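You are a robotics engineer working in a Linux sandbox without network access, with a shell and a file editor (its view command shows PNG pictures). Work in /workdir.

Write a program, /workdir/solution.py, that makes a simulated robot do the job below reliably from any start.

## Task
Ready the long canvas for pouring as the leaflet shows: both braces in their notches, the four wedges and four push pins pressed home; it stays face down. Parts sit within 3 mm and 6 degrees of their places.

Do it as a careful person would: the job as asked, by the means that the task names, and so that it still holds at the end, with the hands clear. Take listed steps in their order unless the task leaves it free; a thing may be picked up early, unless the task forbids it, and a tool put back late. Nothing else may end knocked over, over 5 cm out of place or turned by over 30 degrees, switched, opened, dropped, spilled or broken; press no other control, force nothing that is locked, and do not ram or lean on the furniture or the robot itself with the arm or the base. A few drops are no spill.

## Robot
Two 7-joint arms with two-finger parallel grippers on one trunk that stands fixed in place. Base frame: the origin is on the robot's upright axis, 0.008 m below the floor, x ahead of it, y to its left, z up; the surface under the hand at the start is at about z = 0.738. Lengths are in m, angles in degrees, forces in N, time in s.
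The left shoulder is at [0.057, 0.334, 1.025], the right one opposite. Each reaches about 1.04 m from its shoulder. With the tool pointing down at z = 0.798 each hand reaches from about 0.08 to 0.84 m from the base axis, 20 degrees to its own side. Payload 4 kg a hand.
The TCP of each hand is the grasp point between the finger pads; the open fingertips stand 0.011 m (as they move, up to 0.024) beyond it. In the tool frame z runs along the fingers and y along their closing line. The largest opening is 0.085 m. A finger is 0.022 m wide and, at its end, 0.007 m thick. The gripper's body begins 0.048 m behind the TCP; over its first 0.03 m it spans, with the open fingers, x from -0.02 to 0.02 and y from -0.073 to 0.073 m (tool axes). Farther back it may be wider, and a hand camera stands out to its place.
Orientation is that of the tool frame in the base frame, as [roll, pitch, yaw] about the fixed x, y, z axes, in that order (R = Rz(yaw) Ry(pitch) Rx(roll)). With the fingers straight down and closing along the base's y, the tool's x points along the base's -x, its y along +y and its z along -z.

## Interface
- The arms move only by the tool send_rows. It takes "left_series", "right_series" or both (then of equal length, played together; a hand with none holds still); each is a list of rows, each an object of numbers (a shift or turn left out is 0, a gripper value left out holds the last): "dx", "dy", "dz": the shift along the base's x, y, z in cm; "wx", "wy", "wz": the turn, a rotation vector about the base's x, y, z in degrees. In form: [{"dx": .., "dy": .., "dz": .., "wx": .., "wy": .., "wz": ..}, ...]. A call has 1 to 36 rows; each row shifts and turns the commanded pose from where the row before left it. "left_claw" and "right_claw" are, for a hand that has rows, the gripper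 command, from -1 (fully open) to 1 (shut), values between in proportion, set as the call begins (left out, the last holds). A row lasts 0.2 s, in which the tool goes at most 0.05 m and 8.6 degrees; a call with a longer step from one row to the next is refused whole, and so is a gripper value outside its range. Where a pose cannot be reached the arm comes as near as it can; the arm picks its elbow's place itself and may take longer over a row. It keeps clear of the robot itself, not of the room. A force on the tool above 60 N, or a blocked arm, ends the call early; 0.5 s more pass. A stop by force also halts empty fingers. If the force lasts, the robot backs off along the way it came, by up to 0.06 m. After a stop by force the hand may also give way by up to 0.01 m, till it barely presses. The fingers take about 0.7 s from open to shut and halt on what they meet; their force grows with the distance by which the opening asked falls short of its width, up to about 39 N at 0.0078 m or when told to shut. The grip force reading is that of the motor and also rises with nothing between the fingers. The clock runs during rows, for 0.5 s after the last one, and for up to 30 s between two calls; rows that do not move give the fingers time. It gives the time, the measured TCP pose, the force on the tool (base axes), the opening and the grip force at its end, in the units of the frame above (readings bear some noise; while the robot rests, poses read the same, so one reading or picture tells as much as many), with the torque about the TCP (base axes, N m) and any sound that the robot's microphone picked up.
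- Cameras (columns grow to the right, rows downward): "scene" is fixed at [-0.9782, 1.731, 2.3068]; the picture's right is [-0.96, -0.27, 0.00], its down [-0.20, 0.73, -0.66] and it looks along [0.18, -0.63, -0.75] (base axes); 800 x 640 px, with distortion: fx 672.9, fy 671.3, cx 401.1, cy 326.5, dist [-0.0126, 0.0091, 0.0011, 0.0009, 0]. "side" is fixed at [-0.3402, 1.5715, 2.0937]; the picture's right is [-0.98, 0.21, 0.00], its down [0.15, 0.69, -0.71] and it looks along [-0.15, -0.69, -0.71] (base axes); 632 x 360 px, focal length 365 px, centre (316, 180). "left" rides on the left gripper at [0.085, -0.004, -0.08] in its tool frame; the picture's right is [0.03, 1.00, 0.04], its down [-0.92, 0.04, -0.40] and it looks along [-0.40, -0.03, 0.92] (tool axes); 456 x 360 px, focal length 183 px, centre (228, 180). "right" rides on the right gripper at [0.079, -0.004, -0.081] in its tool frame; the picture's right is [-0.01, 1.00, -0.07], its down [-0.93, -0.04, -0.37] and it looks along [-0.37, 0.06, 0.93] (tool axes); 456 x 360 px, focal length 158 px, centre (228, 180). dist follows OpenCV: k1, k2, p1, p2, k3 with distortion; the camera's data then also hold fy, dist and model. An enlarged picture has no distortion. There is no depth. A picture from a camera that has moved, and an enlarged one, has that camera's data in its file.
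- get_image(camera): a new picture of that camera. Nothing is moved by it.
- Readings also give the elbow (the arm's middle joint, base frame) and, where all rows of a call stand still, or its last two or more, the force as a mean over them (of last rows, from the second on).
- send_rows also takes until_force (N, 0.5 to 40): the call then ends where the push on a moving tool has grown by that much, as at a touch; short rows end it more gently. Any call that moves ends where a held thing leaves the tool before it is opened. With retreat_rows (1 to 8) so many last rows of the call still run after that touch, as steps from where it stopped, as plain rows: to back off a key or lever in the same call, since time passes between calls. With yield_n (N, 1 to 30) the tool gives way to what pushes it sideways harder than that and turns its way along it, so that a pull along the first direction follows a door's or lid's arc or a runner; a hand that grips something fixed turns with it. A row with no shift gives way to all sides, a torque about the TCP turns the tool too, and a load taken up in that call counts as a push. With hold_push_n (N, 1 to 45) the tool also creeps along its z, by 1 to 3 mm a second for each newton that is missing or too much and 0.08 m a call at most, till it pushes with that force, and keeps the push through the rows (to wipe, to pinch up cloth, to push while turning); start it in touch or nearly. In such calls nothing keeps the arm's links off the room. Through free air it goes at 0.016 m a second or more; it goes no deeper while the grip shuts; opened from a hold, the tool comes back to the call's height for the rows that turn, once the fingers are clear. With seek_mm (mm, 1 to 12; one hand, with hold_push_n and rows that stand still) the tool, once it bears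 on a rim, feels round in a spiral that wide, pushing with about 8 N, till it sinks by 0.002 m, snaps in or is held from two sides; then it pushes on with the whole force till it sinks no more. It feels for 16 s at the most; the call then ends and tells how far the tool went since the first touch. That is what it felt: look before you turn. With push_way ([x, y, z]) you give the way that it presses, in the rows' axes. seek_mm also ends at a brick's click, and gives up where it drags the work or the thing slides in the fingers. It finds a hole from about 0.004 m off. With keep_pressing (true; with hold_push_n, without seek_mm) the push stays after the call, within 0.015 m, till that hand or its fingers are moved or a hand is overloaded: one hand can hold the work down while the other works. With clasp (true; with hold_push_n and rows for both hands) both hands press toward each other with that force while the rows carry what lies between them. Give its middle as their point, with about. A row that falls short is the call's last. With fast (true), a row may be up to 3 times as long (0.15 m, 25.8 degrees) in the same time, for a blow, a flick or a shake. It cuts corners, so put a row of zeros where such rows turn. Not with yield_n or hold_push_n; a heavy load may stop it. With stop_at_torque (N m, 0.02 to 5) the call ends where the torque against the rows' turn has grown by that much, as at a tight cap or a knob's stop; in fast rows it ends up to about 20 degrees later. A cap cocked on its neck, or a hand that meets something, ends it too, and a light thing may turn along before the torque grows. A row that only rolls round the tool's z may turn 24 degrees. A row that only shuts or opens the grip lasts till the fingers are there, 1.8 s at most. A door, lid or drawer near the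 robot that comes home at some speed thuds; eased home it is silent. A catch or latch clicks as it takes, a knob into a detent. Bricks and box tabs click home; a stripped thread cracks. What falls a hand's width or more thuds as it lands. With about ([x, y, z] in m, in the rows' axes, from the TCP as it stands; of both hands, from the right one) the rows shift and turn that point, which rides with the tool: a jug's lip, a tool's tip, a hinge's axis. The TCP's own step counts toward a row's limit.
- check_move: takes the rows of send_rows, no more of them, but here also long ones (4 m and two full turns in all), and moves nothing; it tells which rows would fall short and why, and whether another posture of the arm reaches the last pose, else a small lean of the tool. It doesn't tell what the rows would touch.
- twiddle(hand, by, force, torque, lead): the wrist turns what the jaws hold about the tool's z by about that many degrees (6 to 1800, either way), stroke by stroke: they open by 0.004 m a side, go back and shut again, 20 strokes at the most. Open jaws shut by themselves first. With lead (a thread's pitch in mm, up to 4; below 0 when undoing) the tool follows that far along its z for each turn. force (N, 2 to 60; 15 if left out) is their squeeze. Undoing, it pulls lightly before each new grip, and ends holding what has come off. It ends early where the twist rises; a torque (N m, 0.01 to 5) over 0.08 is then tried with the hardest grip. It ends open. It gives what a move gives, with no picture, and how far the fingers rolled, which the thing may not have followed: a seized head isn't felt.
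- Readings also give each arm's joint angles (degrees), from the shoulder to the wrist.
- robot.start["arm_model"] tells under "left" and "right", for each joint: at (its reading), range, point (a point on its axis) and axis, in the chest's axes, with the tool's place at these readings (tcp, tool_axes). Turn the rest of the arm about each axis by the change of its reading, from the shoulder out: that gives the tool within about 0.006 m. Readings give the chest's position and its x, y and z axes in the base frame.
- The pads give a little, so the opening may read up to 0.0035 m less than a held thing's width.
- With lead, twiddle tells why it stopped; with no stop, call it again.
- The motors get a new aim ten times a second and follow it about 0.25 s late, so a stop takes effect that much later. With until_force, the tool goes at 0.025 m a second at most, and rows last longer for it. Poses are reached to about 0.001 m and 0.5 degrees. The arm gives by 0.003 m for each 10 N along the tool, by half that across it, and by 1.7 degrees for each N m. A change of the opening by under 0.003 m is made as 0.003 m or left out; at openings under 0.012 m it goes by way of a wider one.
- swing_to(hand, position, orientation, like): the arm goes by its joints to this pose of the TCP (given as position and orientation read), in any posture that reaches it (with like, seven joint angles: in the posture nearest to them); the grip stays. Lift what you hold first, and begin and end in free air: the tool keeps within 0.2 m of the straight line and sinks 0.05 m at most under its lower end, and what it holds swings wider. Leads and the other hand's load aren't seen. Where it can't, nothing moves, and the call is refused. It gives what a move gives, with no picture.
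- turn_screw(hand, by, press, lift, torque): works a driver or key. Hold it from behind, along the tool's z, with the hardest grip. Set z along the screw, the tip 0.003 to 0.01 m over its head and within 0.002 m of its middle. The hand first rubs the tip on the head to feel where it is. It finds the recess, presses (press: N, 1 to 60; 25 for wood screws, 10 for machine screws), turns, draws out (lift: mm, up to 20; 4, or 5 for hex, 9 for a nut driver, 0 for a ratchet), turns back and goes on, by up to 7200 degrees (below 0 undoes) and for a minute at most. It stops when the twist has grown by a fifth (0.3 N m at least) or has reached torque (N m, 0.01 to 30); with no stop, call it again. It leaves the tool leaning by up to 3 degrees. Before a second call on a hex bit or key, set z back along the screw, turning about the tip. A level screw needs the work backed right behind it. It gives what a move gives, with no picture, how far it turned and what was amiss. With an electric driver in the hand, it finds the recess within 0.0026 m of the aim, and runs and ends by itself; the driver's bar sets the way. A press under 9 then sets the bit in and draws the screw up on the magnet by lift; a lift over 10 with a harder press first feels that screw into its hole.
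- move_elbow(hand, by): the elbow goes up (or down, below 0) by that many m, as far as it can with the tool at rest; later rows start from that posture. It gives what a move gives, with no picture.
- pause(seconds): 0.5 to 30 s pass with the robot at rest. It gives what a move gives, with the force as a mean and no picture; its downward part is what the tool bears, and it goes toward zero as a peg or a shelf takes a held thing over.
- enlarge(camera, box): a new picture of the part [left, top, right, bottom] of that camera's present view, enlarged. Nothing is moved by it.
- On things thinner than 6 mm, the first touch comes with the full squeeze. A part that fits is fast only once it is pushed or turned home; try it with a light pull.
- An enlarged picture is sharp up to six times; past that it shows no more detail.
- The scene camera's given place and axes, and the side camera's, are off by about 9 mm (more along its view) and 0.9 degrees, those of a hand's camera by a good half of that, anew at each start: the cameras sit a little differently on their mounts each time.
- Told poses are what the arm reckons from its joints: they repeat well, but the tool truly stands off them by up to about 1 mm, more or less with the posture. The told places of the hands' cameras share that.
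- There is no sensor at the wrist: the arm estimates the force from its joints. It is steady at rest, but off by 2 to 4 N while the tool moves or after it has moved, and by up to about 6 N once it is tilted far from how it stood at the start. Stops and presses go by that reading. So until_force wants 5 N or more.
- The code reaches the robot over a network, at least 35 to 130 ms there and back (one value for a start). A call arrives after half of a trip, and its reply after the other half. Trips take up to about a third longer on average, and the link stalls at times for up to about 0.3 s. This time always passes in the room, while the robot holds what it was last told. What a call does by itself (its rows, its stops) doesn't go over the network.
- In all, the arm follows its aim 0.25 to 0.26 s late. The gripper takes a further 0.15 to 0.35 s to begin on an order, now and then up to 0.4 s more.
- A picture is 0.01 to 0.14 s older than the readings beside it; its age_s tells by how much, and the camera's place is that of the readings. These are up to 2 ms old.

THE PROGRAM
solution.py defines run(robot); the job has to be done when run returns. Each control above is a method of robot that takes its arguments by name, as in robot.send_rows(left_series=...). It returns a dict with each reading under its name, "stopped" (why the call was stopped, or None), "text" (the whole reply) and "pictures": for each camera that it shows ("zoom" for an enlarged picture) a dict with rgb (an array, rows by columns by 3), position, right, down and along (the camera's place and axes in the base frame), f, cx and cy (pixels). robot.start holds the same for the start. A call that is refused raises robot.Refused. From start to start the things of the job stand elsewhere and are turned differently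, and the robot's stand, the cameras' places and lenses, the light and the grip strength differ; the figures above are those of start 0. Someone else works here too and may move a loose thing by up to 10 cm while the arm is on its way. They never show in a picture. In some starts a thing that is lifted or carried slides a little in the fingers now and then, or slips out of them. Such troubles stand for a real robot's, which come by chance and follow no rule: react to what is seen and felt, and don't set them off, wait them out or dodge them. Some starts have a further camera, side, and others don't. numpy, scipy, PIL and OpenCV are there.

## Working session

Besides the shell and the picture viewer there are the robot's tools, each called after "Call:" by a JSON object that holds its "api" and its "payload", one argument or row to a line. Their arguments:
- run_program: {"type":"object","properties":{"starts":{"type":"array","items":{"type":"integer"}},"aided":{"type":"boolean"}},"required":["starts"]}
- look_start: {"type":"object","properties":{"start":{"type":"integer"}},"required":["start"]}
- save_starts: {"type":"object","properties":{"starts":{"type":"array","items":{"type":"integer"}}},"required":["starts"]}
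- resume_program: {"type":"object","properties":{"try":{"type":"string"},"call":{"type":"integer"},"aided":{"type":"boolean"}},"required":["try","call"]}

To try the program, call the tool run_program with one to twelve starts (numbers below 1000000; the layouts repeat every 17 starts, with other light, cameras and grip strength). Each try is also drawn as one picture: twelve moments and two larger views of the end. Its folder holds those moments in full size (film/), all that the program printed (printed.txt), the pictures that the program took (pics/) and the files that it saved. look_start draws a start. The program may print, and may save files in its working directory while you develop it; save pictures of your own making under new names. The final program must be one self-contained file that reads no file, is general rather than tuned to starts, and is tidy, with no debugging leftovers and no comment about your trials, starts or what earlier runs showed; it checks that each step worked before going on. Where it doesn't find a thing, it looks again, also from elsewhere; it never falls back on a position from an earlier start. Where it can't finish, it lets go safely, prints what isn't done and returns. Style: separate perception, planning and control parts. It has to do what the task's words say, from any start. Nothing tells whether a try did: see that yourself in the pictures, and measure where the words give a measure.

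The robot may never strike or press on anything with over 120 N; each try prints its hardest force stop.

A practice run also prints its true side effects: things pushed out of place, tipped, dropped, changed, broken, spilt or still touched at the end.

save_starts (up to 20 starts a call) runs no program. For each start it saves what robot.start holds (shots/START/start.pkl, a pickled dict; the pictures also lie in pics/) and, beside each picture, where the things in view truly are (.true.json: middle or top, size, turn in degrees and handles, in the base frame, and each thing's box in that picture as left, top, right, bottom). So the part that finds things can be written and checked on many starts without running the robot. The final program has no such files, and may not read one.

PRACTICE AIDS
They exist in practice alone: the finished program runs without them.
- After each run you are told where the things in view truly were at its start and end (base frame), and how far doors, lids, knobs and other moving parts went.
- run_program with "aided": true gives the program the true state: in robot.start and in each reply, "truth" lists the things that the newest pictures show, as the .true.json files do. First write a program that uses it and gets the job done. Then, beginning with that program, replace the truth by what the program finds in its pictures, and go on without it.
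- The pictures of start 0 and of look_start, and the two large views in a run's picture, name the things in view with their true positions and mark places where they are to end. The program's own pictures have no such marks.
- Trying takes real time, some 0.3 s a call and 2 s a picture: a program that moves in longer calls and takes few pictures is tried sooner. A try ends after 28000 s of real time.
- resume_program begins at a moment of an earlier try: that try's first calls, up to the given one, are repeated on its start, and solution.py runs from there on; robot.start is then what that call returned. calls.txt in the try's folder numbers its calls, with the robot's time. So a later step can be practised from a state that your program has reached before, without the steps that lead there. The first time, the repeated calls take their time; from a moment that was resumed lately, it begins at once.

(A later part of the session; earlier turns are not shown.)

Call:
{"api": "run_program", "payload": {
  "starts": [0,1,2,3,4,5,6,7,8,9,10,12],
  "aided": true
}}

```text
start 0: the program ran to its end; ended at 698 s after 461 calls; force stops 0; side effects: none; picture: runs/011_start0/film.png
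truly, at the start (base frame, m): canvas brace middle [0.346, -0.165, 0.761], turned -177.0 degrees; canvas brace middle [0.608, -0.64, 0.745], turned -74.0 degrees; canvas wedge middle [0.376, 0.137, 0.773], turned 98.0 degrees; giant push pin middle [0.474, -0.557, 0.775], turned -82.0 degrees; canvas wedge middle [0.429, 0.144, 0.773], turned 98.0 degrees; giant push pin middle [0.527, -0.549, 0.775], turned -82.0 degrees; canvas wedge middle [0.483, 0.152, 0.773], turned -84.0 degrees; giant push pin middle [0.581, -0.541, 0.775], turned -82.0 degrees; canvas wedge middle [0.537, 0.16, 0.773], turned 100.0 degrees; giant push pin middle [0.635, -0.534, 0.775], turned 151.0 degrees; long blank canvas middle [0.513, -0.197, 0.768], turned -82.0 degrees; canvas work board middle [0.493, -0.2, 0.753], turned -82.0 degrees; canvas leaflet middle [0.784, -0.14, 0.865], turned -78.0 degrees
truly, at the end (base frame, m): canvas brace middle [0.503, -0.131, 0.781], turned 98.0 degrees; canvas brace middle [0.521, -0.265, 0.781], turned -82.0 degrees; canvas wedge middle [0.421, -0.142, 0.794], turned 98.0 degrees; giant push pin middle [0.411, -0.032, 0.802], turned -51.0 degrees; canvas wedge middle [0.439, -0.275, 0.794], turned 98.0 degrees; giant push pin middle [0.527, -0.549, 0.775], turned -82.0 degrees; canvas wedge middle [0.603, -0.253, 0.784], turned -82.0 degrees; giant push pin middle [0.566, -0.011, 0.791], turned -22.0 degrees; canvas wedge middle [0.586, -0.12, 0.784], turned 98.0 degrees; giant push pin middle [0.613, -0.363, 0.791], turned -180.0 degrees; canvas leaflet middle [0.784, -0.14, 0.865], turned -78.0 degrees; long blank canvas middle [0.511, -0.198, 0.774], turned -82.0 degrees; canvas work board middle [0.493, -0.2, 0.753], turned -82.0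 degrees
329 the canvas's corner holes weren't made out; trying again
375 the push pin didn't go in; trying again
461 a push pin wasn't found; trying again

start 1: the program ran to its end; ended at 634 s after 424 calls; force stops 0; side effects: none; picture: runs/011_start1/film.png
truly, at the start (base frame, m): canvas brace middle [0.517, 0.109, 0.745], turned 53.0 degrees; canvas brace middle [0.43, -0.604, 0.742], turned 110.0 degrees; canvas wedge middle [0.488, 0.199, 0.758], turned 78.0 degrees; giant push pin middle [0.341, -0.491, 0.759], turned -102.0 degrees; canvas wedge middle [0.541, 0.188, 0.758], turned 76.0 degrees; canvas wedge middle [0.595, 0.177, 0.758], turned 78.0 degrees; canvas wedge middle [0.648, 0.165, 0.758], turned 78.0 degrees; giant push pin middle [0.501, -0.526, 0.759], turned -102.0 degrees; long blank canvas middle [0.502, -0.165, 0.752], turned -102.0 degrees; canvas work board middle [0.482, -0.161, 0.738], turned -102.0 degrees; canvas leaflet middle [0.765, -0.212, 0.859], turned -101.0 degrees
truly, at the end (base frame, m): canvas brace middle [0.49, -0.234, 0.77], turned 79.0 degrees; canvas brace middle [0.517, -0.101, 0.767], turned 79.0 degrees; canvas wedge middle [0.434, -0.085, 0.771], turned 79.0 degrees; giant push pin middle [0.341, -0.491, 0.759], turned -102.0 degrees; canvas wedge middle [0.572, -0.25, 0.781], turned 78.0 degrees; giant push pin middle [0.615, -0.007, 0.781], turned -70.0 degrees; canvas wedge middle [0.599, -0.118, 0.778], turned 79.0 degrees; giant push pin middle [0.461, 0.024, 0.775], turned -16.0 degrees; canvas wedge middle [0.408, -0.217, 0.774], turned 79.0 degrees; giant push pin middle [0.545, -0.358, 0.79], turned -98.0 degrees; long blank canvas middle [0.504, -0.168,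 0.761], turned -101.0 degrees; canvas work board middle [0.482, -0.161, 0.738], turned -102.0 degrees; canvas leaflet middle [0.765, -0.212, 0.859], turned -101.0 degrees
354 the canvas's corner holes weren't made out; trying again
394 the canvas's corner holes weren't made out; trying again
424 the right arm stopped short: out of reach; trying again

start 2: the program ran to its end; ended at 236 s after 146 calls; force stops 0; side effects: none; picture: runs/011_start2/film.png
truly, at the start (base frame, m): canvas brace middle [0.494, 0.227, 0.762], turned -94.0 degrees; canvas brace middle [0.371, -0.438, 0.762], turned 7.0 degrees; canvas wedge middle [0.393, 0.151, 0.774], turned 92.0 degrees; giant push pin middle [0.428, -0.545, 0.775], turned -87.0 degrees; canvas wedge middle [0.447, 0.153, 0.774], turned 93.0 degrees; giant push pin middle [0.482, -0.543, 0.775], turned -87.0 degrees; canvas wedge middle [0.501, 0.156, 0.774], turned 93.0 degrees; giant push pin middle [0.536, -0.54, 0.775], turned -87.0 degrees; canvas wedge middle [0.555, 0.159, 0.774], turned 94.0 degrees; giant push pin middle [0.59, -0.537, 0.775], turned 179.0 degrees; long blank canvas middle [0.499, -0.193, 0.768], turned -87.0 degrees; canvas work board middle [0.479, -0.194, 0.754], turned -87.0 degrees; canvas leaflet middle [0.782, -0.167, 0.861], turned -90.0 degrees; parcel work board middle [0.559, -0.19, 0.626], turned -87.0 degrees
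truly, at the end (base frame, m): canvas brace middle [0.497, 0.258, 0.75], turned 3.0 degrees; canvas brace middle [0.502, -0.259, 0.775], turned 93.0 degrees; canvas wedge middle [0.393, 0.151, 0.774], turned 92.0 degrees; giant push pin middle [0.428, -0.545, 0.775], turned -87.0 degrees; canvas wedge middle [0.447, 0.153, 0.774], turned 93.0 degrees; giant push pin middle [0.482, -0.543, 0.775], turned -87.0 degrees; canvas wedge middle [0.501, 0.156, 0.774], turned 93.0 degrees; giant push pin middle [0.536, -0.54, 0.775], turned -87.0 degrees; canvas wedge middle [0.555, 0.159, 0.774], turned 94.0 degrees; giant push pin middle [0.59, -0.537, 0.775], turned 179.0 degrees; long blank canvas middle [0.499, -0.192, 0.768], turned -87.0 degrees; canvas work board middle [0.479, -0.194, 0.754], turned -87.0 degrees
87 the right arm stopped short: stopped in row 6 (right hand): the held thing left the tool; 
117 the brace sits off its place; trying again
146 the right arm stopped short: stopped in row 5 (right hand): the held thing left the tool;

start 3: the program ran to its end; ended at 371 s after 262 calls; force stops 0; side effects: none; picture: runs/011_start3/film.png
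truly, at the start (base frame, m): canvas brace middle [0.449, 0.15, 0.752], turned 124.0 degrees; canvas brace middle [0.396, -0.463, 0.752], turned 62.0 degrees; canvas wedge middle [0.45, 0.248, 0.764], turned 91.0 degrees; giant push pin middle [0.466, -0.438, 0.765], turned -89.0 degrees; canvas wedge middle [0.503, 0.25, 0.764], turned 91.0 degrees; giant push pin middle [0.519, -0.437, 0.765], turned -89.0 degrees; canvas wedge middle [0.556, 0.251, 0.764], turned 91.0 degrees; giant push pin middle [0.572, -0.436, 0.765], turned -89.0 degrees; canvas wedge middle [0.61, 0.252, 0.764], turned 91.0 degrees; giant push pin middle [0.626, -0.434, 0.765], turned -89.0 degrees; long blank canvas middle [0.545, -0.093, 0.758], turned -89.0 degrees; canvas work board middle [0.526, -0.093, 0.744], turned -89.0 degrees
truly, at the end (base frame, m): canvas brace middle [0.547, -0.158, 0.765], turned 91.0 degrees; canvas brace middle [0.543, -0.026, 0.765], turned 91.0 degrees; canvas wedge middle [0.45, 0.252, 0.767], turned 90.0 degrees; giant push pin middle [0.466, -0.438, 0.765], turned -89.0 degrees; canvas wedge middle [0.503, 0.25, 0.764], turned 91.0 degrees; giant push pin middle [0.519, -0.437, 0.765], turned -89.0 degrees; canvas wedge middle [0.556, 0.251, 0.764], turned 91.0 degrees; giant push pin middle [0.572, -0.436, 0.765], turned -89.0 degrees; canvas wedge middle [0.61, 0.252, 0.764], turned 91.0 degrees; giant push pin middle [0.626, -0.434, 0.765], turned -89.0 degrees; long blank canvas middle [0.545, -0.092, 0.758], turned -89.0 degrees; canvas work board middle [0.526, -0.093, 0.744], turned -89.0 degrees; canvas leaflet middle [0.828, -0.077, 0.865], turned -88.0 degrees
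114 the right arm stopped short: stopped in row 20 (right hand): the held thing left the tool;
155 the right arm stopped short: stopped in row 6 (right hand): the held thing left the tool; 
262 a wedge wasn't found; trying again

start 4: the program ran to its end; ended at 591 s after 411 calls; force stops 0; side effects: none; picture: runs/011_start4/film.png
truly, at the start (base frame, m): canvas brace middle [0.736, 0.019, 0.744], turned -27.0 degrees; canvas brace middle [0.607, -0.727, 0.744], turned -179.0 degrees; canvas wedge middle [0.509, 0.012, 0.755], turned 82.0 degrees; giant push pin middle [0.417, -0.645, 0.757], turned -98.0 degrees; canvas wedge middle [0.56, 0.005, 0.755], turned 82.0 degrees; giant push pin middle [0.468, -0.652, 0.757], turned 10.0 degrees; canvas wedge middle [0.611, -0.002, 0.755], turned 82.0 degrees; giant push pin middle [0.519, -0.659, 0.757], turned -98.0 degrees; canvas wedge middle [0.662, -0.01, 0.755], turned 82.0 degrees; giant push pin middle [0.57, -0.666, 0.757], turned 135.0 degrees; long blank canvas middle [0.546, -0.328, 0.75], turned -98.0 degrees; canvas work board middle [0.528, -0.326, 0.736], turned -98.0 degrees; canvas leaflet middle [0.828, -0.341, 0.851], turned -102.0 degrees
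truly, at the end (base frame, m): canvas brace middle [0.554, -0.265, 0.757], turned -98.0 degrees; canvas brace middle [0.538, -0.39, 0.757], turned -98.0 degrees; canvas wedge middle [0.46, -0.38, 0.764], turned 82.0 degrees; giant push pin middle [0.641, -0.17, 0.77], turned -37.0 degrees; canvas wedge middle [0.476, -0.254, 0.764], turned 82.0 degrees; giant push pin middle [0.495, -0.151, 0.77], turned 70.0 degrees; canvas wedge middle [0.616, -0.401, 0.764], turned 82.0 degrees; giant push pin middle [0.451, -0.484, 0.77], turned -67.0 degrees; canvas wedge middle [0.632, -0.275, 0.764], turned 82.0 degrees; giant push pin middle [0.597, -0.504, 0.77], turned 165.0 degrees; long blank canvas middle [0.546, -0.327, 0.75], turned -98.0 degrees; canvas work board middle [0.528, -0.325, 0.736], turned -98.0 degrees; canvas leaflet middle [0.828, -0.341, 0.851], turned -102.0 degrees
108 the brace sits off its place; trying again
369 the canvas's corner holes weren't made out; trying again
411 the canvas's corner holes weren't made out; trying again

start 5: the program ran to its end; ended at 627 s after 425 calls; force stops 0; side effects: none; picture: runs/011_start5/film.png
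truly, at the start (base frame, m): canvas brace middle [0.712, 0.072, 0.751], turned 83.0 degrees; canvas brace middle [0.31, -0.529, 0.752], turned -96.0 degrees; canvas wedge middle [0.501, 0.186, 0.763], turned 77.0 degrees; giant push pin middle [0.354, -0.472, 0.765], turned 140.0 degrees; canvas wedge middle [0.552, 0.174, 0.763], turned 77.0 degrees; giant push pin middle [0.405, -0.484, 0.765], turned -175.0 degrees; canvas wedge middle [0.603, 0.163, 0.763], turned 77.0 degrees; giant push pin middle [0.456, -0.495, 0.765], turned -103.0 degrees; canvas wedge middle [0.654, 0.151, 0.763], turned 77.0 degrees; giant push pin middle [0.507, -0.507, 0.765], turned 83.0 degrees; long blank canvas middle [0.511, -0.162, 0.758], turned -103.0 degrees; canvas work board middle [0.492, -0.158, 0.744], turned -103.0 degrees; canvas leaflet middle [0.793, -0.221, 0.866], turned -101.0 degrees
truly, at the end (base frame, m): canvas brace middle [0.524, -0.099, 0.769], turned 78.0 degrees; canvas brace middle [0.497, -0.226, 0.773], turned -102.0 degrees; canvas wedge middle [0.576, -0.242, 0.78], turned 78.0 degrees; giant push pin middle [0.354, -0.472, 0.765], turned 140.0 degrees; canvas wedge middle [0.446, -0.082, 0.776], turned 78.0 degrees; giant push pin middle [0.619, -0.01, 0.779], turned -145.0 degrees; canvas wedge middle [0.602, -0.115, 0.776], turned 78.0 degrees; giant push pin middle [0.402, -0.314, 0.79], turned -76.0 degrees; canvas wedge middle [0.419, -0.209, 0.78], turned 78.0 degrees; giant push pin middle [0.473, 0.021, 0.78], turned 138.0 degrees; long blank canvas middle [0.511, -0.162, 0.764], turned -102.0 degrees; canvas work board middle [0.492, -0.158, 0.744], turned -103.0 degrees; canvas leaflet middle [0.793, -0.221, 0.866], turned -101.0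 degrees
373 the canvas's corner holes weren't made out; trying again
417 the canvas's corner holes weren't made out; trying again
425 the right arm stopped short: out of reach; trying again

start 6: the program ran to its end; ended at 556 s after 394 calls; force stops 0; side effects: none; picture: runs/011_start6/film.png
truly, at the start (base frame, m): canvas brace middle [0.613, 0.038, 0.763], turned 76.0 degrees; canvas brace middle [0.661, -0.535, 0.759], turned 35.0 degrees; canvas wedge middle [0.48, 0.143, 0.775], turned 83.0 degrees; giant push pin middle [0.395, -0.562, 0.777], turned 170.0 degrees; canvas wedge middle [0.534, 0.136, 0.775], turned 83.0 degrees; giant push pin middle [0.449, -0.568, 0.777], turned -57.0 degrees; canvas wedge middle [0.589, 0.13, 0.775], turned 83.0 degrees; giant push pin middle [0.504, -0.575, 0.777], turned 75.0 degrees; canvas wedge middle [0.643, 0.123, 0.775], turned 85.0 degrees; giant push pin middle [0.559, -0.582, 0.777], turned -132.0 degrees; long blank canvas middle [0.527, -0.22, 0.77], turned -97.0 degrees; canvas work board middle [0.507, -0.218, 0.755], turned -97.0 degrees; canvas leaflet middle [0.8, -0.24, 0.869], turned -97.0 degrees; parcel work board middle [0.586, -0.227, 0.627], turned -97.0 degrees
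truly, at the end (base frame, m): canvas brace middle [0.518, -0.288, 0.777], turned 83.0 degrees; canvas brace middle [0.534, -0.154, 0.777], turned 83.0 degrees; canvas wedge middle [0.434, -0.279, 0.785], turned 84.0 degrees; giant push pin middle [0.427, -0.391, 0.791], turned -151.0 degrees; canvas wedge middle [0.45, -0.144, 0.785], turned 83.0 degrees; giant push pin middle [0.449, -0.568, 0.777], turned -57.0 degrees; canvas wedge middle [0.602, -0.298, 0.785], turned 83.0 degrees; giant push pin middle [0.584, -0.409, 0.791], turned 105.0 degrees; canvas wedge middle [0.618, -0.163, 0.785], turned 83.0 degrees; giant push pin middle [0.625, -0.051, 0.791], turned -74.0 degrees; long blank canvas middle [0.526, -0.221, 0.77], turned -97.0 degrees; canvas work board middle [0.507, -0.218, 0.755], turned -97.0 degrees; parcel work board middle [0.586, -0.227, 0.627], turned -97.0 degrees; canvas leaflet middle [0.8, -0.24, 0.869], turned -97.0 degrees
134 the brace sits off its place; trying again
352 the canvas's corner holes weren't made out; trying again
394 the canvas's corner holes weren't made out; trying again

start 7: the program ran to its end; ended at 682 s after 458 calls; force stops 0; side effects: prep canvas was pushed out of place; picture: runs/011_start7/film.png
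truly, at the start (base frame, m): canvas brace middle [0.477, 0.129, 0.752], turned -85.0 degrees; canvas brace middle [0.334, -0.567, 0.752], turned 179.0 degrees; canvas wedge middle [0.466, 0.073, 0.763], turned 86.0 degrees; giant push pin middle [0.413, -0.607, 0.765], turned -94.0 degrees; canvas wedge middle [0.518, 0.069, 0.763], turned 86.0 degrees; giant push pin middle [0.465, -0.611, 0.765], turned -25.0 degrees; canvas wedge middle [0.571, 0.065, 0.763], turned 84.0 degrees; giant push pin middle [0.518, -0.616, 0.765], turned -94.0 degrees; canvas wedge middle [0.624, 0.061, 0.763], turned 86.0 degrees; giant push pin middle [0.571, -0.62, 0.765], turned -94.0 degrees; long blank canvas middle [0.525, -0.274, 0.758], turned -94.0 degrees; canvas work board middle [0.506, -0.272, 0.744], turned -94.0 degrees; canvas leaflet middle [0.8, -0.297, 0.858], turned -96.0 degrees
truly, at the end (base frame, m): canvas brace middle [0.636, -0.33, 0.778], turned -75.0 degrees; canvas brace middle [0.602, -0.204, 0.777], turned -75.0 degrees; canvas wedge middle [0.714, -0.309, 0.79], turned 105.0 degrees; giant push pin middle [0.59, -0.454, 0.787], turned -63.0 degrees; canvas wedge middle [0.523, -0.225, 0.78], turned 105.0 degrees; giant push pin middle [0.5, -0.12, 0.786], turned 55.0 degrees; canvas wedge middle [0.557, -0.351, 0.78], turned 105.0 degrees; giant push pin middle [0.737, -0.414, 0.796], turned -45.0 degrees; canvas wedge middle [0.679, -0.183, 0.789], turned 105.0 degrees; giant push pin middle [0.646, -0.08, 0.795], turned -15.0 degrees; canvas work board middle [0.506, -0.272, 0.744], turned -94.0 degrees; long blank canvas middle [0.619, -0.267, 0.771], turned -75.0 degrees; canvas leaflet middle [0.839, -0.293, 0.858], turned -88.0 degrees
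371 the canvas's corner holes weren't made out; trying again
410 the canvas's corner holes weren't made out; trying again
458 the canvas's corner holes weren't made out; trying again

start 8: the program ran to its end; ended at 636 s after 466 calls; force stops 0; side effects: prep canvas was pushed out of place; picture: runs/011_start8/film.png
truly, at the start (base frame, m): canvas brace middle [0.344, 0.098, 0.751], turned 8.0 degrees; canvas brace middle [0.597, -0.59, 0.751], turned 13.0 degrees; canvas wedge middle [0.43, 0.052, 0.763], turned 87.0 degrees; giant push pin middle [0.393, -0.617, 0.765], turned -93.0 degrees; canvas wedge middle [0.482, 0.05, 0.763], turned 87.0 degrees; giant push pin middle [0.444, -0.619, 0.765], turned -93.0 degrees; canvas wedge middle [0.533, 0.047, 0.763], turned 87.0 degrees; giant push pin middle [0.496, -0.622, 0.765], turned -93.0 degrees; canvas wedge middle [0.585, 0.044, 0.763], turned 87.0 degrees; giant push pin middle [0.548, -0.625, 0.765], turned -93.0 degrees; long blank canvas middle [0.496, -0.287, 0.758], turned -93.0 degrees; canvas work board middle [0.477, -0.286, 0.744], turned -93.0 degrees
truly, at the end (base frame, m): canvas brace middle [0.552, -0.219, 0.776], turned -69.0 degrees; canvas brace middle [0.597, -0.339, 0.777], turned 111.0 degrees; canvas wedge middle [0.477, -0.248, 0.775], turned 111.0 degrees; giant push pin middle [0.564, -0.465, 0.783], turned -35.0 degrees; canvas wedge middle [0.625, -0.192, 0.791], turned 111.0 degrees; giant push pin middle [0.583, -0.095, 0.796], turned -6.0 degrees; canvas wedge middle [0.67, -0.312, 0.792], turned 110.0 degrees; giant push pin middle [0.444, -0.147, 0.781], turned -9.0 degrees; canvas wedge middle [0.522, -0.368, 0.776], turned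 111.0 degrees; giant push pin middle [0.702, -0.413, 0.799], turned -39.0 degrees; canvas work board middle [0.477, -0.286, 0.744], turned -93.0 degrees; long blank canvas middle [0.575, -0.279, 0.77], turned -69.0 degrees; canvas leaflet middle [0.806, -0.274, 0.866], turned -87.0 degrees
379 the canvas's corner holes weren't made out; trying again
416 the canvas's corner holes weren't made out; trying again
466 the canvas's corner holes weren't made out; trying again

start 9: the program ran to its end; ended at 573 s after 408 calls; force stops 0; side effects: prep pin3 is still touched; picture: runs/011_start9/film.png
truly, at the start (base frame, m): canvas brace middle [0.672, 0.103, 0.757], turned -97.0 degrees; canvas brace middle [0.508, -0.416, 0.757], turned 56.0 degrees; canvas wedge middle [0.478, 0.179, 0.768], turned 86.0 degrees; giant push pin middle [0.435, -0.489, 0.77], turned -94.0 degrees; canvas wedge middle [0.53, 0.176, 0.768], turned 86.0 degrees; giant push pin middle [0.486, -0.492, 0.77], turned -94.0 degrees; canvas wedge middle [0.581, 0.173, 0.768], turned 84.0 degrees; giant push pin middle [0.538, -0.495, 0.77], turned -13.0 degrees; canvas wedge middle [0.633, 0.169, 0.768], turned 86.0 degrees; giant push pin middle [0.59, -0.499, 0.77], turned -94.0 degrees; long blank canvas middle [0.541, -0.16, 0.763], turned -94.0 degrees; canvas work board middle [0.522, -0.159, 0.749], turned -94.0 degrees; canvas leaflet middle [0.825, -0.161, 0.864], turned -88.0 degrees
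truly, at the end (base frame, m): canvas brace middle [0.546, -0.096, 0.778], turned -94.0 degrees; canvas brace middle [0.537, -0.224, 0.774], turned 86.0 degrees; canvas wedge middle [0.457, -0.218, 0.781], turned 85.0 degrees; giant push pin middle [0.454, -0.324, 0.784], turned -65.0 degrees; canvas wedge middle [0.626, -0.102, 0.785], turned 86.0 degrees; giant push pin middle [0.486, -0.492, 0.77], turned -94.0 degrees; canvas wedge middle [0.616, -0.23, 0.781], turned 85.0 degrees; giant push pin middle [0.48, 0.015, 0.796], turned 17.0 degrees; canvas wedge middle [0.467, -0.09, 0.785], turned 86.0 degrees; giant push pin middle [0.603, -0.335, 0.785], turned -94.0 degrees; long blank canvas middle [0.541, -0.16, 0.769], turned -94.0 degrees; canvas work board middle [0.522, -0.159, 0.749], turned -94.0 degrees; parcel work board middle [0.602, -0.164, 0.622], turned -94.0 degrees; canvas leaflet middle [0.825, -0.161, 0.864], turned -88.0 degrees
89 the right arm stopped short: stopped in row 10 (right hand): the held thing left the tool;
382 the canvas's corner holes weren't made out; trying again
408 the push pin didn't go in; trying again

start 10: the program ran to its end; ended at 621 s after 428 calls; force stops 0; side effects: prep pin3 is still touched; picture: runs/011_start10/film.png
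truly, at the start (base frame, m): canvas brace middle [0.446, 0.196, 0.748], turned -116.0 degrees; canvas brace middle [0.571, -0.644, 0.752], turned -164.0 degrees; canvas wedge middle [0.466, 0.104, 0.764], turned 104.0 degrees; giant push pin middle [0.633, -0.571, 0.766], turned 27.0 degrees; canvas wedge middle [0.518, 0.116, 0.764], turned 104.0 degrees; giant push pin middle [0.685, -0.558, 0.766], turned -76.0 degrees; canvas wedge middle [0.57, 0.129, 0.764], turned 104.0 degrees; giant push pin middle [0.737, -0.545, 0.766], turned 175.0 degrees; canvas wedge middle [0.623, 0.142, 0.764], turned 104.0 degrees; giant push pin middle [0.79, -0.532, 0.766], turned -85.0 degrees; long blank canvas middle [0.635, -0.212, 0.759], turned -76.0 degrees; canvas work board middle [0.616, -0.217, 0.745], turned -76.0 degrees
truly, at the end (base frame, m): canvas brace middle [0.651, -0.277, 0.774], turned -76.0 degrees; canvas brace middle [0.62, -0.148, 0.77], turned -77.0 degrees; canvas wedge middle [0.571, -0.297, 0.782], turned -76.0 degrees; giant push pin middle [0.601, -0.402, 0.791], turned 27.0 degrees; canvas wedge middle [0.7, -0.129, 0.778], turned 104.0 degrees; canvas wedge middle [0.731, -0.258, 0.782], turned -76.0 degrees; giant push pin middle [0.751, -0.366, 0.792], turned 174.0 degrees; canvas wedge middle [0.539, -0.167, 0.778], turned 103.0 degrees; giant push pin middle [0.79, -0.532, 0.766], turned -85.0 degrees; long blank canvas middle [0.635, -0.213, 0.765], turned -76.0 degrees; canvas work board middle [0.616, -0.217, 0.745], turned -76.0 degrees; canvas leaflet middle [0.905, -0.141, 0.862], turned -74.0 degrees; parcel work board middle [0.694, -0.198, 0.617], turned -76.0 degrees
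359 the canvas's corner holes weren't made out; trying again
401 the canvas's corner holes weren't made out; trying again
428 the push pin didn't go in; trying again

start 12: the program ran to its end; ended at 459 s after 307 calls; force stops 0; side effects: none; picture: runs/011_start12/film.png
truly, at the start (base frame, m): canvas brace middle [0.504, 0.001, 0.756], turned -105.0 degrees; canvas brace middle [0.39, -0.677, 0.741], turned -99.0 degrees; canvas wedge middle [0.421, 0.089, 0.768], turned 83.0 degrees; giant push pin middle [0.341, -0.581, 0.769], turned -97.0 degrees; canvas wedge middle [0.472, 0.083, 0.768], turned 83.0 degrees; giant push pin middle [0.393, -0.587, 0.769], turned 54.0 degrees; canvas wedge middle [0.524, 0.077, 0.768], turned 83.0 degrees; giant push pin middle [0.445, -0.593, 0.769], turned -97.0 degrees; canvas wedge middle [0.576, 0.07, 0.768], turned 85.0 degrees; giant push pin middle [0.496, -0.599, 0.769], turned -97.0 degrees; long blank canvas middle [0.466, -0.256, 0.763], turned -97.0 degrees; canvas work board middle [0.447, -0.254, 0.748], turned -97.0 degrees; canvas leaflet middle [0.735, -0.268, 0.862], turned -100.0 degrees
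truly, at the end (base frame, m): canvas brace middle [0.457, -0.321, 0.769], turned -96.0 degrees; canvas brace middle [0.472, -0.192, 0.769], turned -96.0 degrees; canvas wedge middle [0.393, -0.183, 0.777], turned 83.0 degrees; canvas wedge middle [0.552, -0.201, 0.777], turned 84.0 degrees; canvas wedge middle [0.537, -0.33, 0.777], turned 84.0 degrees; canvas wedge middle [0.576, 0.07, 0.768], turned 85.0 degrees; long blank canvas middle [0.465, -0.257, 0.763], turned -96.0 degrees; canvas work board middle [0.447, -0.254, 0.748], turned -97.0 degrees; canvas leaflet middle [0.735, -0.268, 0.862], turned -100.0 degrees
157 the brace sits off its place; trying again
186 the brace didn't go in; trying again
307 the wedge is no longer where it was; trying again
```

```bash
cd /workdir; cat > lg.sh <<'EOF'
#!/bin/bash
# lg.sh run from to [width]
awk -v a=$2 -v b=$3 '{n=substr($1,2)+0; if(n>=a&&n<=b) print}' runs/$1/log.txt | grep -v candidates | sed 's/stopped in row/STOP/; s/(\(right\|left\) hand)//; s/the force on the tool changed by as much as was.*/touch/; s/q \[[^]]*\]//; s/, / /g; s/  */ /g' | cut -c1-${4:-170}
EOF
chmod +x lg.sh; ./lg.sh 011_start0 300 332; ./lg.sh 011_start7 340 362
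```

```text
[300] measure_again <push pin [ 0.4727 -0.5551 0.775 ] yaw 7.9 tilt 0.9 s 0.79 err [-1.3 1.9 -0. ] tyaw -82.0 ttilt 0>
[301] . 472.8 r [0.4726 -0.5547 0.8272] [179.1 0.7 -22.4] F [1.8 1.1 0.0] w 0.0364 
[302] . 474.0 r [0.4731 -0.5552 0.8271] [179.5 0.6 -22.3] F [1.3 0.4 -1.0] w 0.0364 
[303] . 477.1 r [0.4733 -0.555 0.8056] [179.5 0.7 -22.3] F [2.0 0.7 0.2] w 0.0364 
[304] . 479.5 r [0.4734 -0.555 0.8057] [179.5 0.7 -22.3] F [1.9 0.6 0.4] w 0.0218 
[305] . 482.3 r [0.4732 -0.5547 0.8709] [179.5 0.7 -22.3] F [0.9 0.3 -0.1] w 0.0218 
[305] > seat
[305] > set_down
[306] . 487.8 r [0.409 -0.0317 0.8716] [-179.6 -0.3 38.2] F [1.7 1.3 -0.3] w 0.0218 
[307] measure_held <push pin [ 0.4079 -0.0308 0.8406] yaw 38.2 tilt 0.6 s 0.74 err [-2.1 0.2 -0.4] tyaw -21.0 ttilt 2>
[308] . 489.8 r [0.4105 -0.0321 0.8428] [179.9 -0.1 38.2] F [0.7 1.0 -0.9] w 0.0218 
[309] . 492.5 r [0.4105 -0.0316 0.8273] [179.9 -0.2 38.2] F [0.5 2.0 0.2] w 0.0218 STOP 10 : touch
[309] < set_down 0.0063
[309] > push_down
[310] . 493.4 r [0.4105 -0.0316 0.8273] [179.9 -0.2 38.2] F [-0.2 1.3 4.2] w 0.0218 
[311] . 494.2 r [0.4104 -0.0316 0.8271] [179.9 -0.3 38.2] F [-0.1 1.0 7.7] w 0.0218 
[312] . 495.1 r [0.4105 -0.0319 0.8264] [180.0 -0.4 38.3] F [-0.5 1.7 9.6] w 0.0218 
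[313] . 495.9 r [0.4102 -0.0319 0.8248] [179.8 -0.5 38.2] F [1.0 1.1 10.3] w 0.0218 
[314] . 496.8 r [0.4105 -0.0318 0.8244] [179.9 -0.2 37.8] F [0.7 1.7 13.2] w 0.0218 
[315] . 497.7 r [0.4107 -0.0316 0.8241] [179.7 -0.1 38.3] F [1.0 1.5 16.0] w 0.0218 
[316] . 498.5 r [0.4108 -0.0318 0.8237] [-180.0 -0.2 38.3] F [0.3 0.8 19.5] w 0.0218 
[317] . 499.4 r [0.4104 -0.0316 0.823] [-180.0 -0.4 38.3] F [0.6 0.5 22.7] w 0.0218 
[318] . 500.2 r [0.4104 -0.0318 0.8192] [179.9 -0.4 38.3] F [1.5 1.0 19.9] w 0.0218 heard: snap
[319] . 501.3 r [0.4104 -0.0318 0.8193] [179.8 -0.3 38.3] F [1.0 1.8 0.1] w 0.0218 
[319] > let_go
[320] . 503.7 r [0.4104 -0.0318 0.8193] [179.9 -0.4 38.3] F [1.2 1.8 -0.4] w 0.0364 
[321] . 505.5 r [0.4109 -0.032 0.8476] [179.9 -0.4 38.3] F [0.7 0.2 -0.8] w 0.0364 
[322] . 507.8 r [0.4465 -0.2203 0.9567] [179.9 -6.0 17.0] F [1.5 0.8 1.2] w 0.0044 
[325] . 510.3 r [0.4771 -0.2566 0.9567] [179.9 -5.8 57.1] F [0.8 1.6 -1.1] w 0.0044 
[327] . 513.9 r [0.446 -0.1729 0.9566] [-179.7 -6.0 -22.9] F [1.1 -0.1 0.1] w 0.0044 
[329] !! the canvas's corner holes weren't made out; trying again
[330] . 517.4 r [0.3593 -0.0797 1.0265] [179.8 -6.0 40.9] F [1.1 0.5 -1.1] w 0.0044 
[332] . 520.0 r [0.3223 0.1619 1.0263] [-180.0 -6.0 62.4] F [1.0 0.7 -0.8] w 0.0044 
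[340] . 533.5 r [0.5191 -0.617 0.8367] [180.0 0.4 -34.9] F [-1.5 0.2 0.0] w 0.0351 
[341] measure_again <push pin [ 0.5187 -0.6167 0.7638] yaw -5.0 tilt 0.4 s 0.81 err [ 0.7 -0.7 -1.2] tyaw -94.0 ttilt 0>
[342] . 535.2 r [0.5185 -0.6176 0.8155] [179.9 0.4 -34.9] F [-1.2 -1.0 1.4] w 0.0351 
[343] . 536.4 r [0.5186 -0.6177 0.8157] [179.9 0.4 -34.9] F [-1.1 -0.9 1.4] w 0.0351 
[344] . 537.6 r [0.5181 -0.6165 0.8159] [-180.0 0.4 -35.4] F [-0.8 -1.1 -0.1] w 0.0351 
[345] . 538.8 r [0.5187 -0.617 0.8161] [179.9 0.4 -35.4] F [-0.7 -1.2 -0.6] w 0.0351 
[346] . 541.8 r [0.5186 -0.6167 0.7934] [179.9 0.4 -35.4] F [-1.9 -2.5 0.1] w 0.0351 
[347] . 544.2 r [0.5187 -0.6168 0.7936] [179.9 0.4 -34.9] F [-1.1 -2.6 0.1] w 0.0213 
[348] . 547.0 r [0.5188 -0.6167 0.8583] [179.9 0.4 -34.9] F [-0.9 -2.5 -0.6] w 0.0213 
[348] > seat
[348] > set_down
[349] . 549.6 r [0.59 -0.4535 0.8577] [-179.6 -0.2 -4.8] F [-0.5 -0.1 -1.9] w 0.0213 
[350] measure_held <push pin [ 0.5905 -0.4533 0.8279] yaw -4.8 tilt 0.6 s 0.80 err [ 0.5 -0.3 -1.1] tyaw -64.0 ttilt 1>
[351] . 551.6 r [0.5891 -0.4538 0.8297] [180.0 0.2 -4.8] F [-1.8 -0.2 0.1] w 0.0213 
[352] . 554.3 r [0.5897 -0.4541 0.8148] [180.0 0.2 -4.8] F [0.1 -1.0 0.1] w 0.0213 STOP 11 : touch
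[352] < set_down 0.0065
[352] > push_down
[353] . 555.1 r [0.5896 -0.454 0.8148] [179.9 0.0 -4.8] F [0.1 -1.8 3.0] w 0.0213 
[354] . 555.9 r [0.5897 -0.454 0.8146] [179.9 0.0 -4.8] F [-1.3 -1.5 7.7] w 0.0213 
[355] . 556.7 r [0.5898 -0.4544 0.8127] [-179.8 0.1 -4.8] F [-0.9 -1.5 8.6] w 0.0213 
[356] . 557.5 r [0.59 -0.4544 0.8124] [-179.9 0.3 -4.8] F [-1.1 -1.8 12.1] w 0.0213 
[357] . 558.3 r [0.5897 -0.4542 0.8122] [-179.8 0.2 -4.8] F [-0.8 -1.3 14.9] w 0.0213 
[358] . 559.1 r [0.5895 -0.4538 0.8117] [179.7 -0.1 -4.8] F [-1.4 -1.5 18.3] w 0.0213 
[359] . 559.9 r [0.5897 -0.454 0.8112] [-179.9 0.2 -4.8] F [-2.2 -1.1 21.2] w 0.0213 
[360] . 560.8 r [0.5894 -0.4543 0.8073] [-179.9 0.1 -4.8] F [-1.5 -0.5 20.0] w 0.0213 heard: snap
[361] . 562.0 r [0.5893 -0.4542 0.8073] [180.0 0.1 -4.8] F [-0.2 -1.7 1.1] w 0.0213 
[361] > let_go
[362] . 564.2 r [0.589 -0.4538 0.8072] [180.0 0.1 -4.8] F [-1.2 -0.4 1.1] w 0.0356 
```

View /workdir/runs/011_start7/film.png

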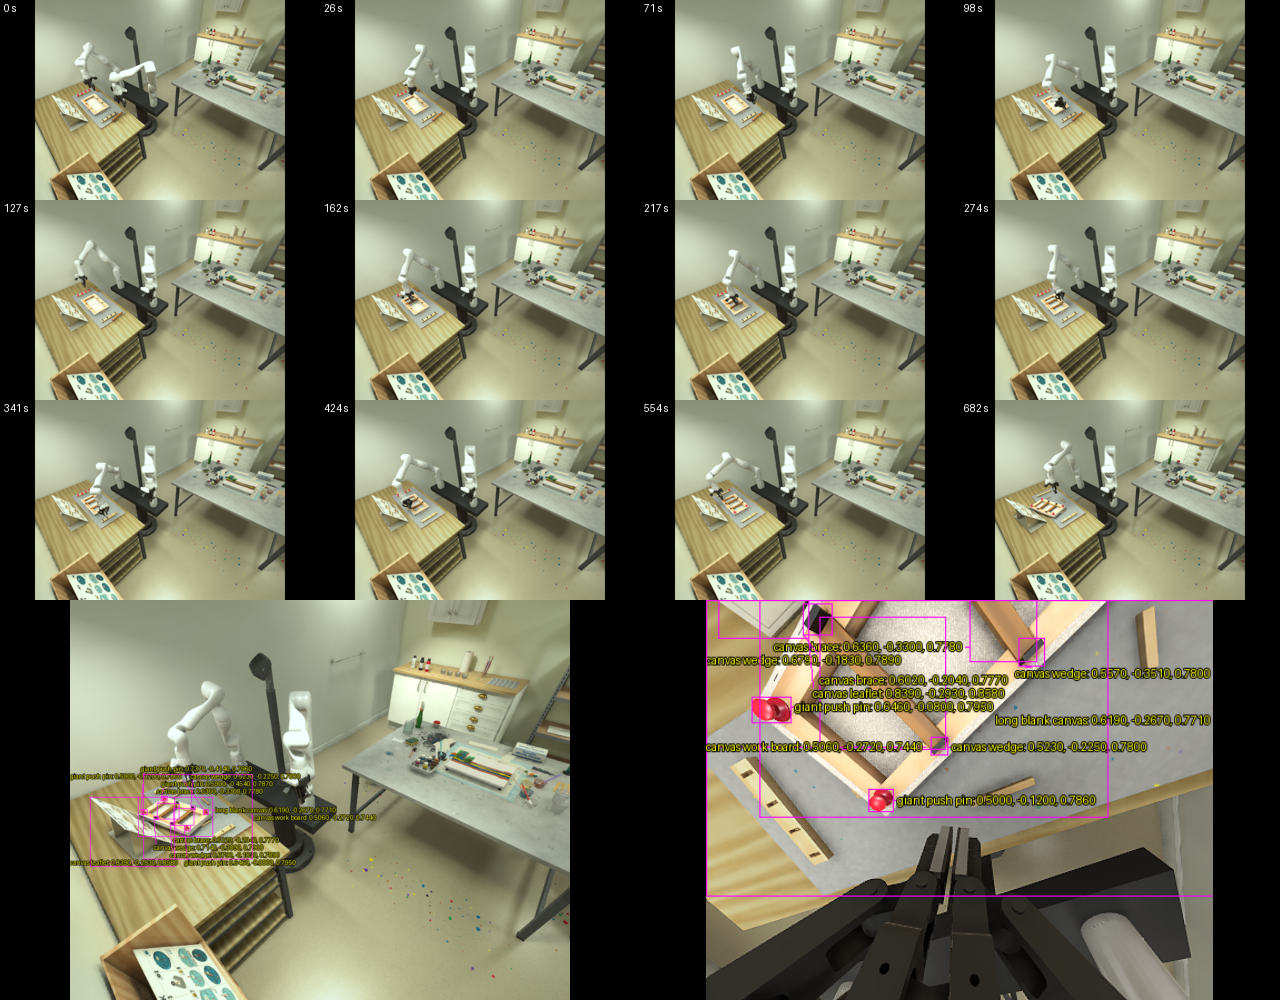

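```bash
cd /workdir && ./lg.sh 011_start2 82 94 200; ./lg.sh 011_start2 140 146; echo; ./lg.sh 011_start3 110 121; ./lg.sh 011_start3 150 166 200; echo; ./lg.sh 011_start9 86 96; grep -h measure_held runs/011_start{2,3,9}/log.txt | cut -c1-150
```

```text
[82] measure_again <brace [ 0.3715 -0.4377 0.762 ] yaw 97.1 tilt 0.8 s 0.90 err [ 0.5 0.3 -0. ] tyaw 7.0 ttilt 0>
[83] . 132.5 r [0.3711 -0.4421 0.8048] [179.6 9.5 -83.1] F [1.7 -1.8 -0.5] w 0.0412 
[84] . 133.7 r [0.3718 -0.4417 0.8048] [179.6 9.5 -83.1] F [1.8 -1.8 -0.4] w 0.0412 
[85] . 136.7 r [0.3722 -0.4418 0.7833] [179.6 9.5 -83.1] F [1.8 -1.5 0.1] w 0.0412 
[86] . 139.1 r [0.3722 -0.4418 0.7834] [179.9 9.1 -83.0] F [1.8 -1.3 -0.5] w 0.0236 
[87] . 140.7 r [0.372 -0.4421 0.8247] [179.7 9.1 -83.1] F [0.5 -2.6 -2.3] w 0.0 STOP 6 : the held thing left the tool; the commanded pose is now the measured one
[87] !! the right arm stopped short: STOP 6 : the held thing left the tool; the commanded pose is now the measured one; trying again
[88] . 142.3 r [0.3718 -0.442 0.8487] [179.7 9.1 -83.1] F [0.7 -1.7 -1.0] w 0.0 
[89] . 145.5 r [0.3008 -0.4197 1.0324] [180.0 -6.2 -18.6] F [1.1 -1.4 -0.5] w 0.004 
[91] . 149.6 r [0.3589 -0.4867 0.9339] [-173.5 4.0 41.1] F [0.5 -2.8 -0.3] w 0.004 
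[93] . 151.8 r [0.2898 -0.4986 0.9097] [173.2 -16.2 42.9] F [2.8 0.0 1.5] w 0.004 
[94] measure_loose <brace [ 0.3736 -0.4387 0.7615] yaw 98.9 tilt 0.3 s 0.90 err [-0.4 0.3 -0.5] tyaw 9.0 ttilt 0>
[94] plan_next (<brace [ 0.3736 -0.4387 0.7615] yaw 98.9 tilt 0.3 s 0.90 err [-0.4 0.3 -0.5] tyaw 9.0 ttilt 0> (0 -0.0667 0 0) <right cost 0.4 grip [0.0041 0. 0.0128] lean 10 w 0.0234/0.0414>)
[94] > take
[140] measure_seated <brace [ 0.5034 -0.2588 0.7776] yaw 2.9 tilt 0.9 s 0.87 err [1.4 0.2 2.6] tyaw 93.0 ttilt 0>
[140] plan_next (<brace [0.494 0.2275 0.7616] yaw 176.3 tilt 0.2 s 0.89 err [-0. 0.5 -0.4] tyaw -94.0 ttilt 0> (0 0.0667 0 0) <right cost 0.8 grip [-0.0041 0. 0.0128] lea
[140] > take
[141] . 227.4 r [0.49 0.2275 0.8476] [-180.0 -9.9 -3.6] F [1.0 -3.9 -0.5] w 0.0416 
[142] measure_again <brace [0.4943 0.2272 0.7613] yaw 176.2 tilt 0.2 s 0.87 err [ 0.3 0.2 -0.7] tyaw -94.0 ttilt 0>
[143] . 229.7 r [0.4899 0.2279 0.8037] [-179.7 -10.1 -3.6] F [1.2 0.4 0.7] w 0.0416 
[144] . 232.5 r [0.4897 0.2277 0.7817] [-179.7 -10.1 -3.6] F [2.2 -0.6 -1.2] w 0.0416 
[145] . 234.9 r [0.4896 0.2277 0.7822] [-179.7 -10.1 -3.6] F [2.3 -1.1 -1.8] w 0.0236 
[146] . 236.3 r [0.4899 0.2281 0.8158] [-179.6 -10.2 -3.7] F [2.5 0.0 -1.9] w 0.0 STOP 5 : the held thing left the tool; the commanded pose is now the measured one
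[146] !! the right arm stopped short: STOP 5 : the held thing left the tool; the commanded pose is now the measured one; trying again
[146] cpu 27.463618614999998

[110] . 165.3 r [0.3986 -0.464 0.7956] [179.7 9.4 -28.2] F [-0.3 -1.7 0.2] w 0.0408 
[111] . 168.1 r [0.3991 -0.4637 0.7732] [179.7 9.5 -28.2] F [0.2 -1.0 1.3] w 0.0408 
[112] . 170.4 r [0.3991 -0.4637 0.7734] [179.7 9.5 -28.2] F [0.1 -0.8 1.3] w 0.0231 
[113] . 173.2 r [0.3989 -0.464 0.8424] [179.7 9.4 -28.2] F [-0.1 -2.2 0.5] w 0.0231 
[113] > seat
[113] > set_down
[114] . 177.6 r [0.4975 -0.0279 0.8417] [180.0 10.0 1.5] F [0.7 -1.6 2.1] w 0.0 STOP 20 : the held thing left the tool; the commanded pose is now the measured one
[114] !! the right arm stopped short: STOP 20 : the held thing left the tool; the commanded pose is now the measured one; trying again
[115] . 180.0 r [0.4322 -0.0675 1.0199] [-179.9 -6.2 35.4] F [-1.3 -1.4 -0.1] w 0.0039 
[117] . 182.6 r [0.4338 -0.0332 0.9191] [170.6 1.4 35.7] F [0.4 -1.4 1.4] w 0.0039 
[119] . 184.4 r [0.4306 -0.1013 0.9019] [-170.4 -13.1 34.0] F [-0.9 -2.2 1.7] w 0.0039 
[120] measure_loose <brace [ 0.4959 -0.0284 0.7727] yaw 178.8 tilt 13.1 s 0.90 err [-1.1 -0.4 0.7] tyaw 89.0 ttilt 13>
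[120] plan_next (<brace [ 0.4959 -0.0284 0.7727] yaw 178.8 tilt 13.1 s 0.90 err [-1.1 -0.4 0.7] tyaw 89.0 ttilt 13> (0 0.0667 0 0) <right cost 0.2 grip [0. 0. 0.0115] lea
[120] > take
[121] . 188.3 r [0.4999 -0.0284 0.8389] [179.7 13.3 -1.2] F [-0.5 -2.8 0.7] w 0.0408 
[150] . 228.8 r [0.448 0.2446 0.8398] [178.6 -9.6 91.5] F [0.2 -1.1 0.8] w 0.02 
[151] measure_again <wedge [0.4485 0.2479 0.7635] yaw 94.0 tilt 1.4 s 0.66 err [-1.5 -0.1 -0.5] tyaw 91.0 ttilt 0>
[152] . 230.6 r [0.4482 0.2438 0.8139] [178.7 -10.0 94.3] F [0.5 -3.0 0.6] w 0.02 
[153] . 233.3 r [0.4485 0.2439 0.7918] [178.8 -10.0 94.3] F [0.6 -2.7 2.3] w 0.02 
[154] . 235.5 r [0.4485 0.2439 0.792] [178.7 -10.0 94.3] F [0.7 -2.5 2.6] w 0.0057 
[155] . 237.1 r [0.4478 0.2439 0.8326] [178.7 -10.0 94.3] F [0.6 -1.4 1.3] w 0.0 STOP 6 : the held thing left the tool; the commanded pose is now the measured one
[155] !! the right arm stopped short: STOP 6 : the held thing left the tool; the commanded pose is now the measured one; trying again
[156] . 238.2 r [0.448 0.2438 0.8395] [178.7 -10.0 94.3] F [0.2 -2.1 1.4] w 0.0 
[157] . 240.3 r [0.4051 0.1889 1.0201] [-179.9 -5.9 56.5] F [0.1 -2.7 1.7] w 0.0039 
[159] . 242.2 r [0.4317 0.1799 0.8649] [-163.0 -5.7 55.0] F [0.7 -1.3 2.5] w 0.0039 
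[161] . 244.2 r [0.3807 0.2134 0.8637] [163.1 -5.8 58.5] F [-1.4 -1.3 0.9] w 0.0039 
[162] measure_loose None
[163] . 247.2 r [0.5476 0.1994 0.8651] [-163.0 -5.6 48.3] F [0.0 -1.5 1.3] w 0.0039 
[165] . 249.2 r [0.5005 0.2393 0.8635] [162.7 -6.0 51.9] F [-0.7 -2.6 0.8] w 0.0039 
[166] measure_loose None

[86] . 127.7 r [0.5082 -0.4151 0.7768] [180.0 -0.7 -34.2] F [0.4 -0.1 -0.1] w 0.04 
[87] . 130.1 r [0.5081 -0.415 0.7766] [180.0 -0.7 -34.2] F [0.3 0.0 -0.1] w 0.0228 
[88] . 132.8 r [0.5076 -0.4155 0.8458] [180.0 -0.7 -34.2] F [1.2 -0.3 -3.0] w 0.0224 
[88] > seat
[88] > set_down
[89] . 135.1 r [0.487 -0.2196 0.8442] [179.9 0.0 -3.9] F [0.1 -1.2 -0.1] w 0.0 STOP 10 : the held thing left the tool; the commanded pose is now the measured one
[89] !! the right arm stopped short: STOP 10 : the held thing left the tool; the commanded pose is now the measured one; trying again
[90] . 137.1 r [0.4141 -0.2422 1.0227] [-179.9 -6.1 15.1] F [0.6 0.5 -1.8] w 0.004 
[92] . 139.7 r [0.4479 -0.22 0.9225] [169.9 0.5 13.0] F [-1.1 0.6 -1.5] w 0.004 
[94] . 141.6 r [0.4243 -0.2834 0.9041] [-169.9 -12.5 11.3] F [0.2 2.5 -1.4] w 0.004 
[95] measure_loose <brace [ 0.5106 -0.2342 0.7759] yaw 160.7 tilt 12.6 s 0.89 err [-0.4 0.8 -0.1] tyaw 73.0 ttilt 18>
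[95] plan_next (<brace [ 0.5106 -0.2342 0.7759] yaw 160.7 tilt 12.6 s 0.89 err [-0.4 0.8 -0.1] tyaw 73.0 ttilt 18> (0 -0.0667 0 0) <right cost 0.2 grip [0. 0. 0.0118] lea
[95] > take
[96] . 145.8 r [0.5144 -0.2328 0.8446] [172.9 10.6 -19.2] F [0.4 1.2 -0.4] w 0.0408 
[102] measure_held <brace [ 0.4527 -0.2623  0.8299] yaw 2.7 tilt 0.8 s 0.86 err [-0.3 -0.3 -1.1] tyaw 93.0 ttilt 1>
[125] measure_held <brace [ 0.4528 -0.2611  0.8291] yaw 2.7 tilt 1.4 s 0.80 err [-0.2 -0.1  1.1] tyaw 93.0 ttilt 1>
[88] measure_held <brace [ 0.4951 -0.1609  0.826 ] yaw 2.1 tilt 3.3 s 0.75 err [-0.9  0.1  5. ] tyaw 92.0 ttilt 1>
[128] measure_held <brace [ 0.4932 -0.0283  0.8251] yaw 1.5 tilt 2.7 s 0.75 err [-0.8 -0.3  4.1] tyaw 91.0 ttilt 0>
[103] measure_held <brace [ 0.4882 -0.2192  0.8289] yaw -4.0 tilt 3.1 s 0.75 err [0.2 1.8 2.9] tyaw 86.0 ttilt 5>
[110] measure_held <brace [ 0.4868 -0.2207  0.8271] yaw -3.4 tilt 1.1 s 0.77 err [-0.2  1.3  3.1] tyaw 87.0 ttilt 3>
[137] measure_held <brace [ 0.496  -0.0913  0.8268] yaw -4.0 tilt 1.0 s 0.77 err [0.  0.7 1.8] tyaw -94.0 ttilt 0>
[165] measure_held <wedge [ 0.4573 -0.2172  0.8363] yaw 86.1 tilt 0.0 s 0.67 err [-0.7  0.8  2.3] tyaw 86.0 ttilt 1>
[193] measure_held <wedge [ 0.6244 -0.0996  0.8275] yaw 86.4 tilt 1.5 s 0.49 err [ 0.4  1.4 -5.5] tyaw 86.0 ttilt 2>
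[220] measure_held <wedge [ 0.6164 -0.2281  0.8278] yaw 86.3 tilt 0.9 s 0.51 err [-0.6 -0.1 -5.2] tyaw 86.0 ttilt 1>
[262] measure_held <wedge [ 0.4649 -0.0912  0.8342] yaw -93.3 tilt 0.4 s 0.67 err [-1.1 -0.2  2.2] tyaw 87.0 ttilt 2>
[291] measure_held <push pin [ 0.4569 -0.3232  0.8333] yaw -3.8 tilt 0.7 s 0.78 err [-1.1  0.8  0.3] tyaw -64.0 ttilt 1>
[324] measure_held <push pin [ 0.6055 -0.3319  0.8339] yaw -3.6 tilt 0.4 s 0.78 err [-1.5  1.1 -0.1] tyaw -94.0 ttilt 1>
[358] measure_held <push pin [0.4762 0.0167 0.834 ] yaw 26.4 tilt 0.4 s 0.79 err [-0.8  0.7  1. ] tyaw 17.0 ttilt 0>
[396] measure_held <push pin [0.4768 0.0157 0.8339] yaw 26.6 tilt 0.4 s 0.76 err [-1.2  0.7  0.9] tyaw 17.0 ttilt 1>
[401] measure_held <push pin [0.4774 0.0156 0.8342] yaw 26.6 tilt 0.5 s 0.76 err [-0.6  0.6  1.2] tyaw 17.0 ttilt 1>
[406] measure_held <push pin [0.4781 0.0162 0.8344] yaw 26.6 tilt 0.2 s 0.76 err [-0.9  0.2  1.4] tyaw 17.0 ttilt 1>
```

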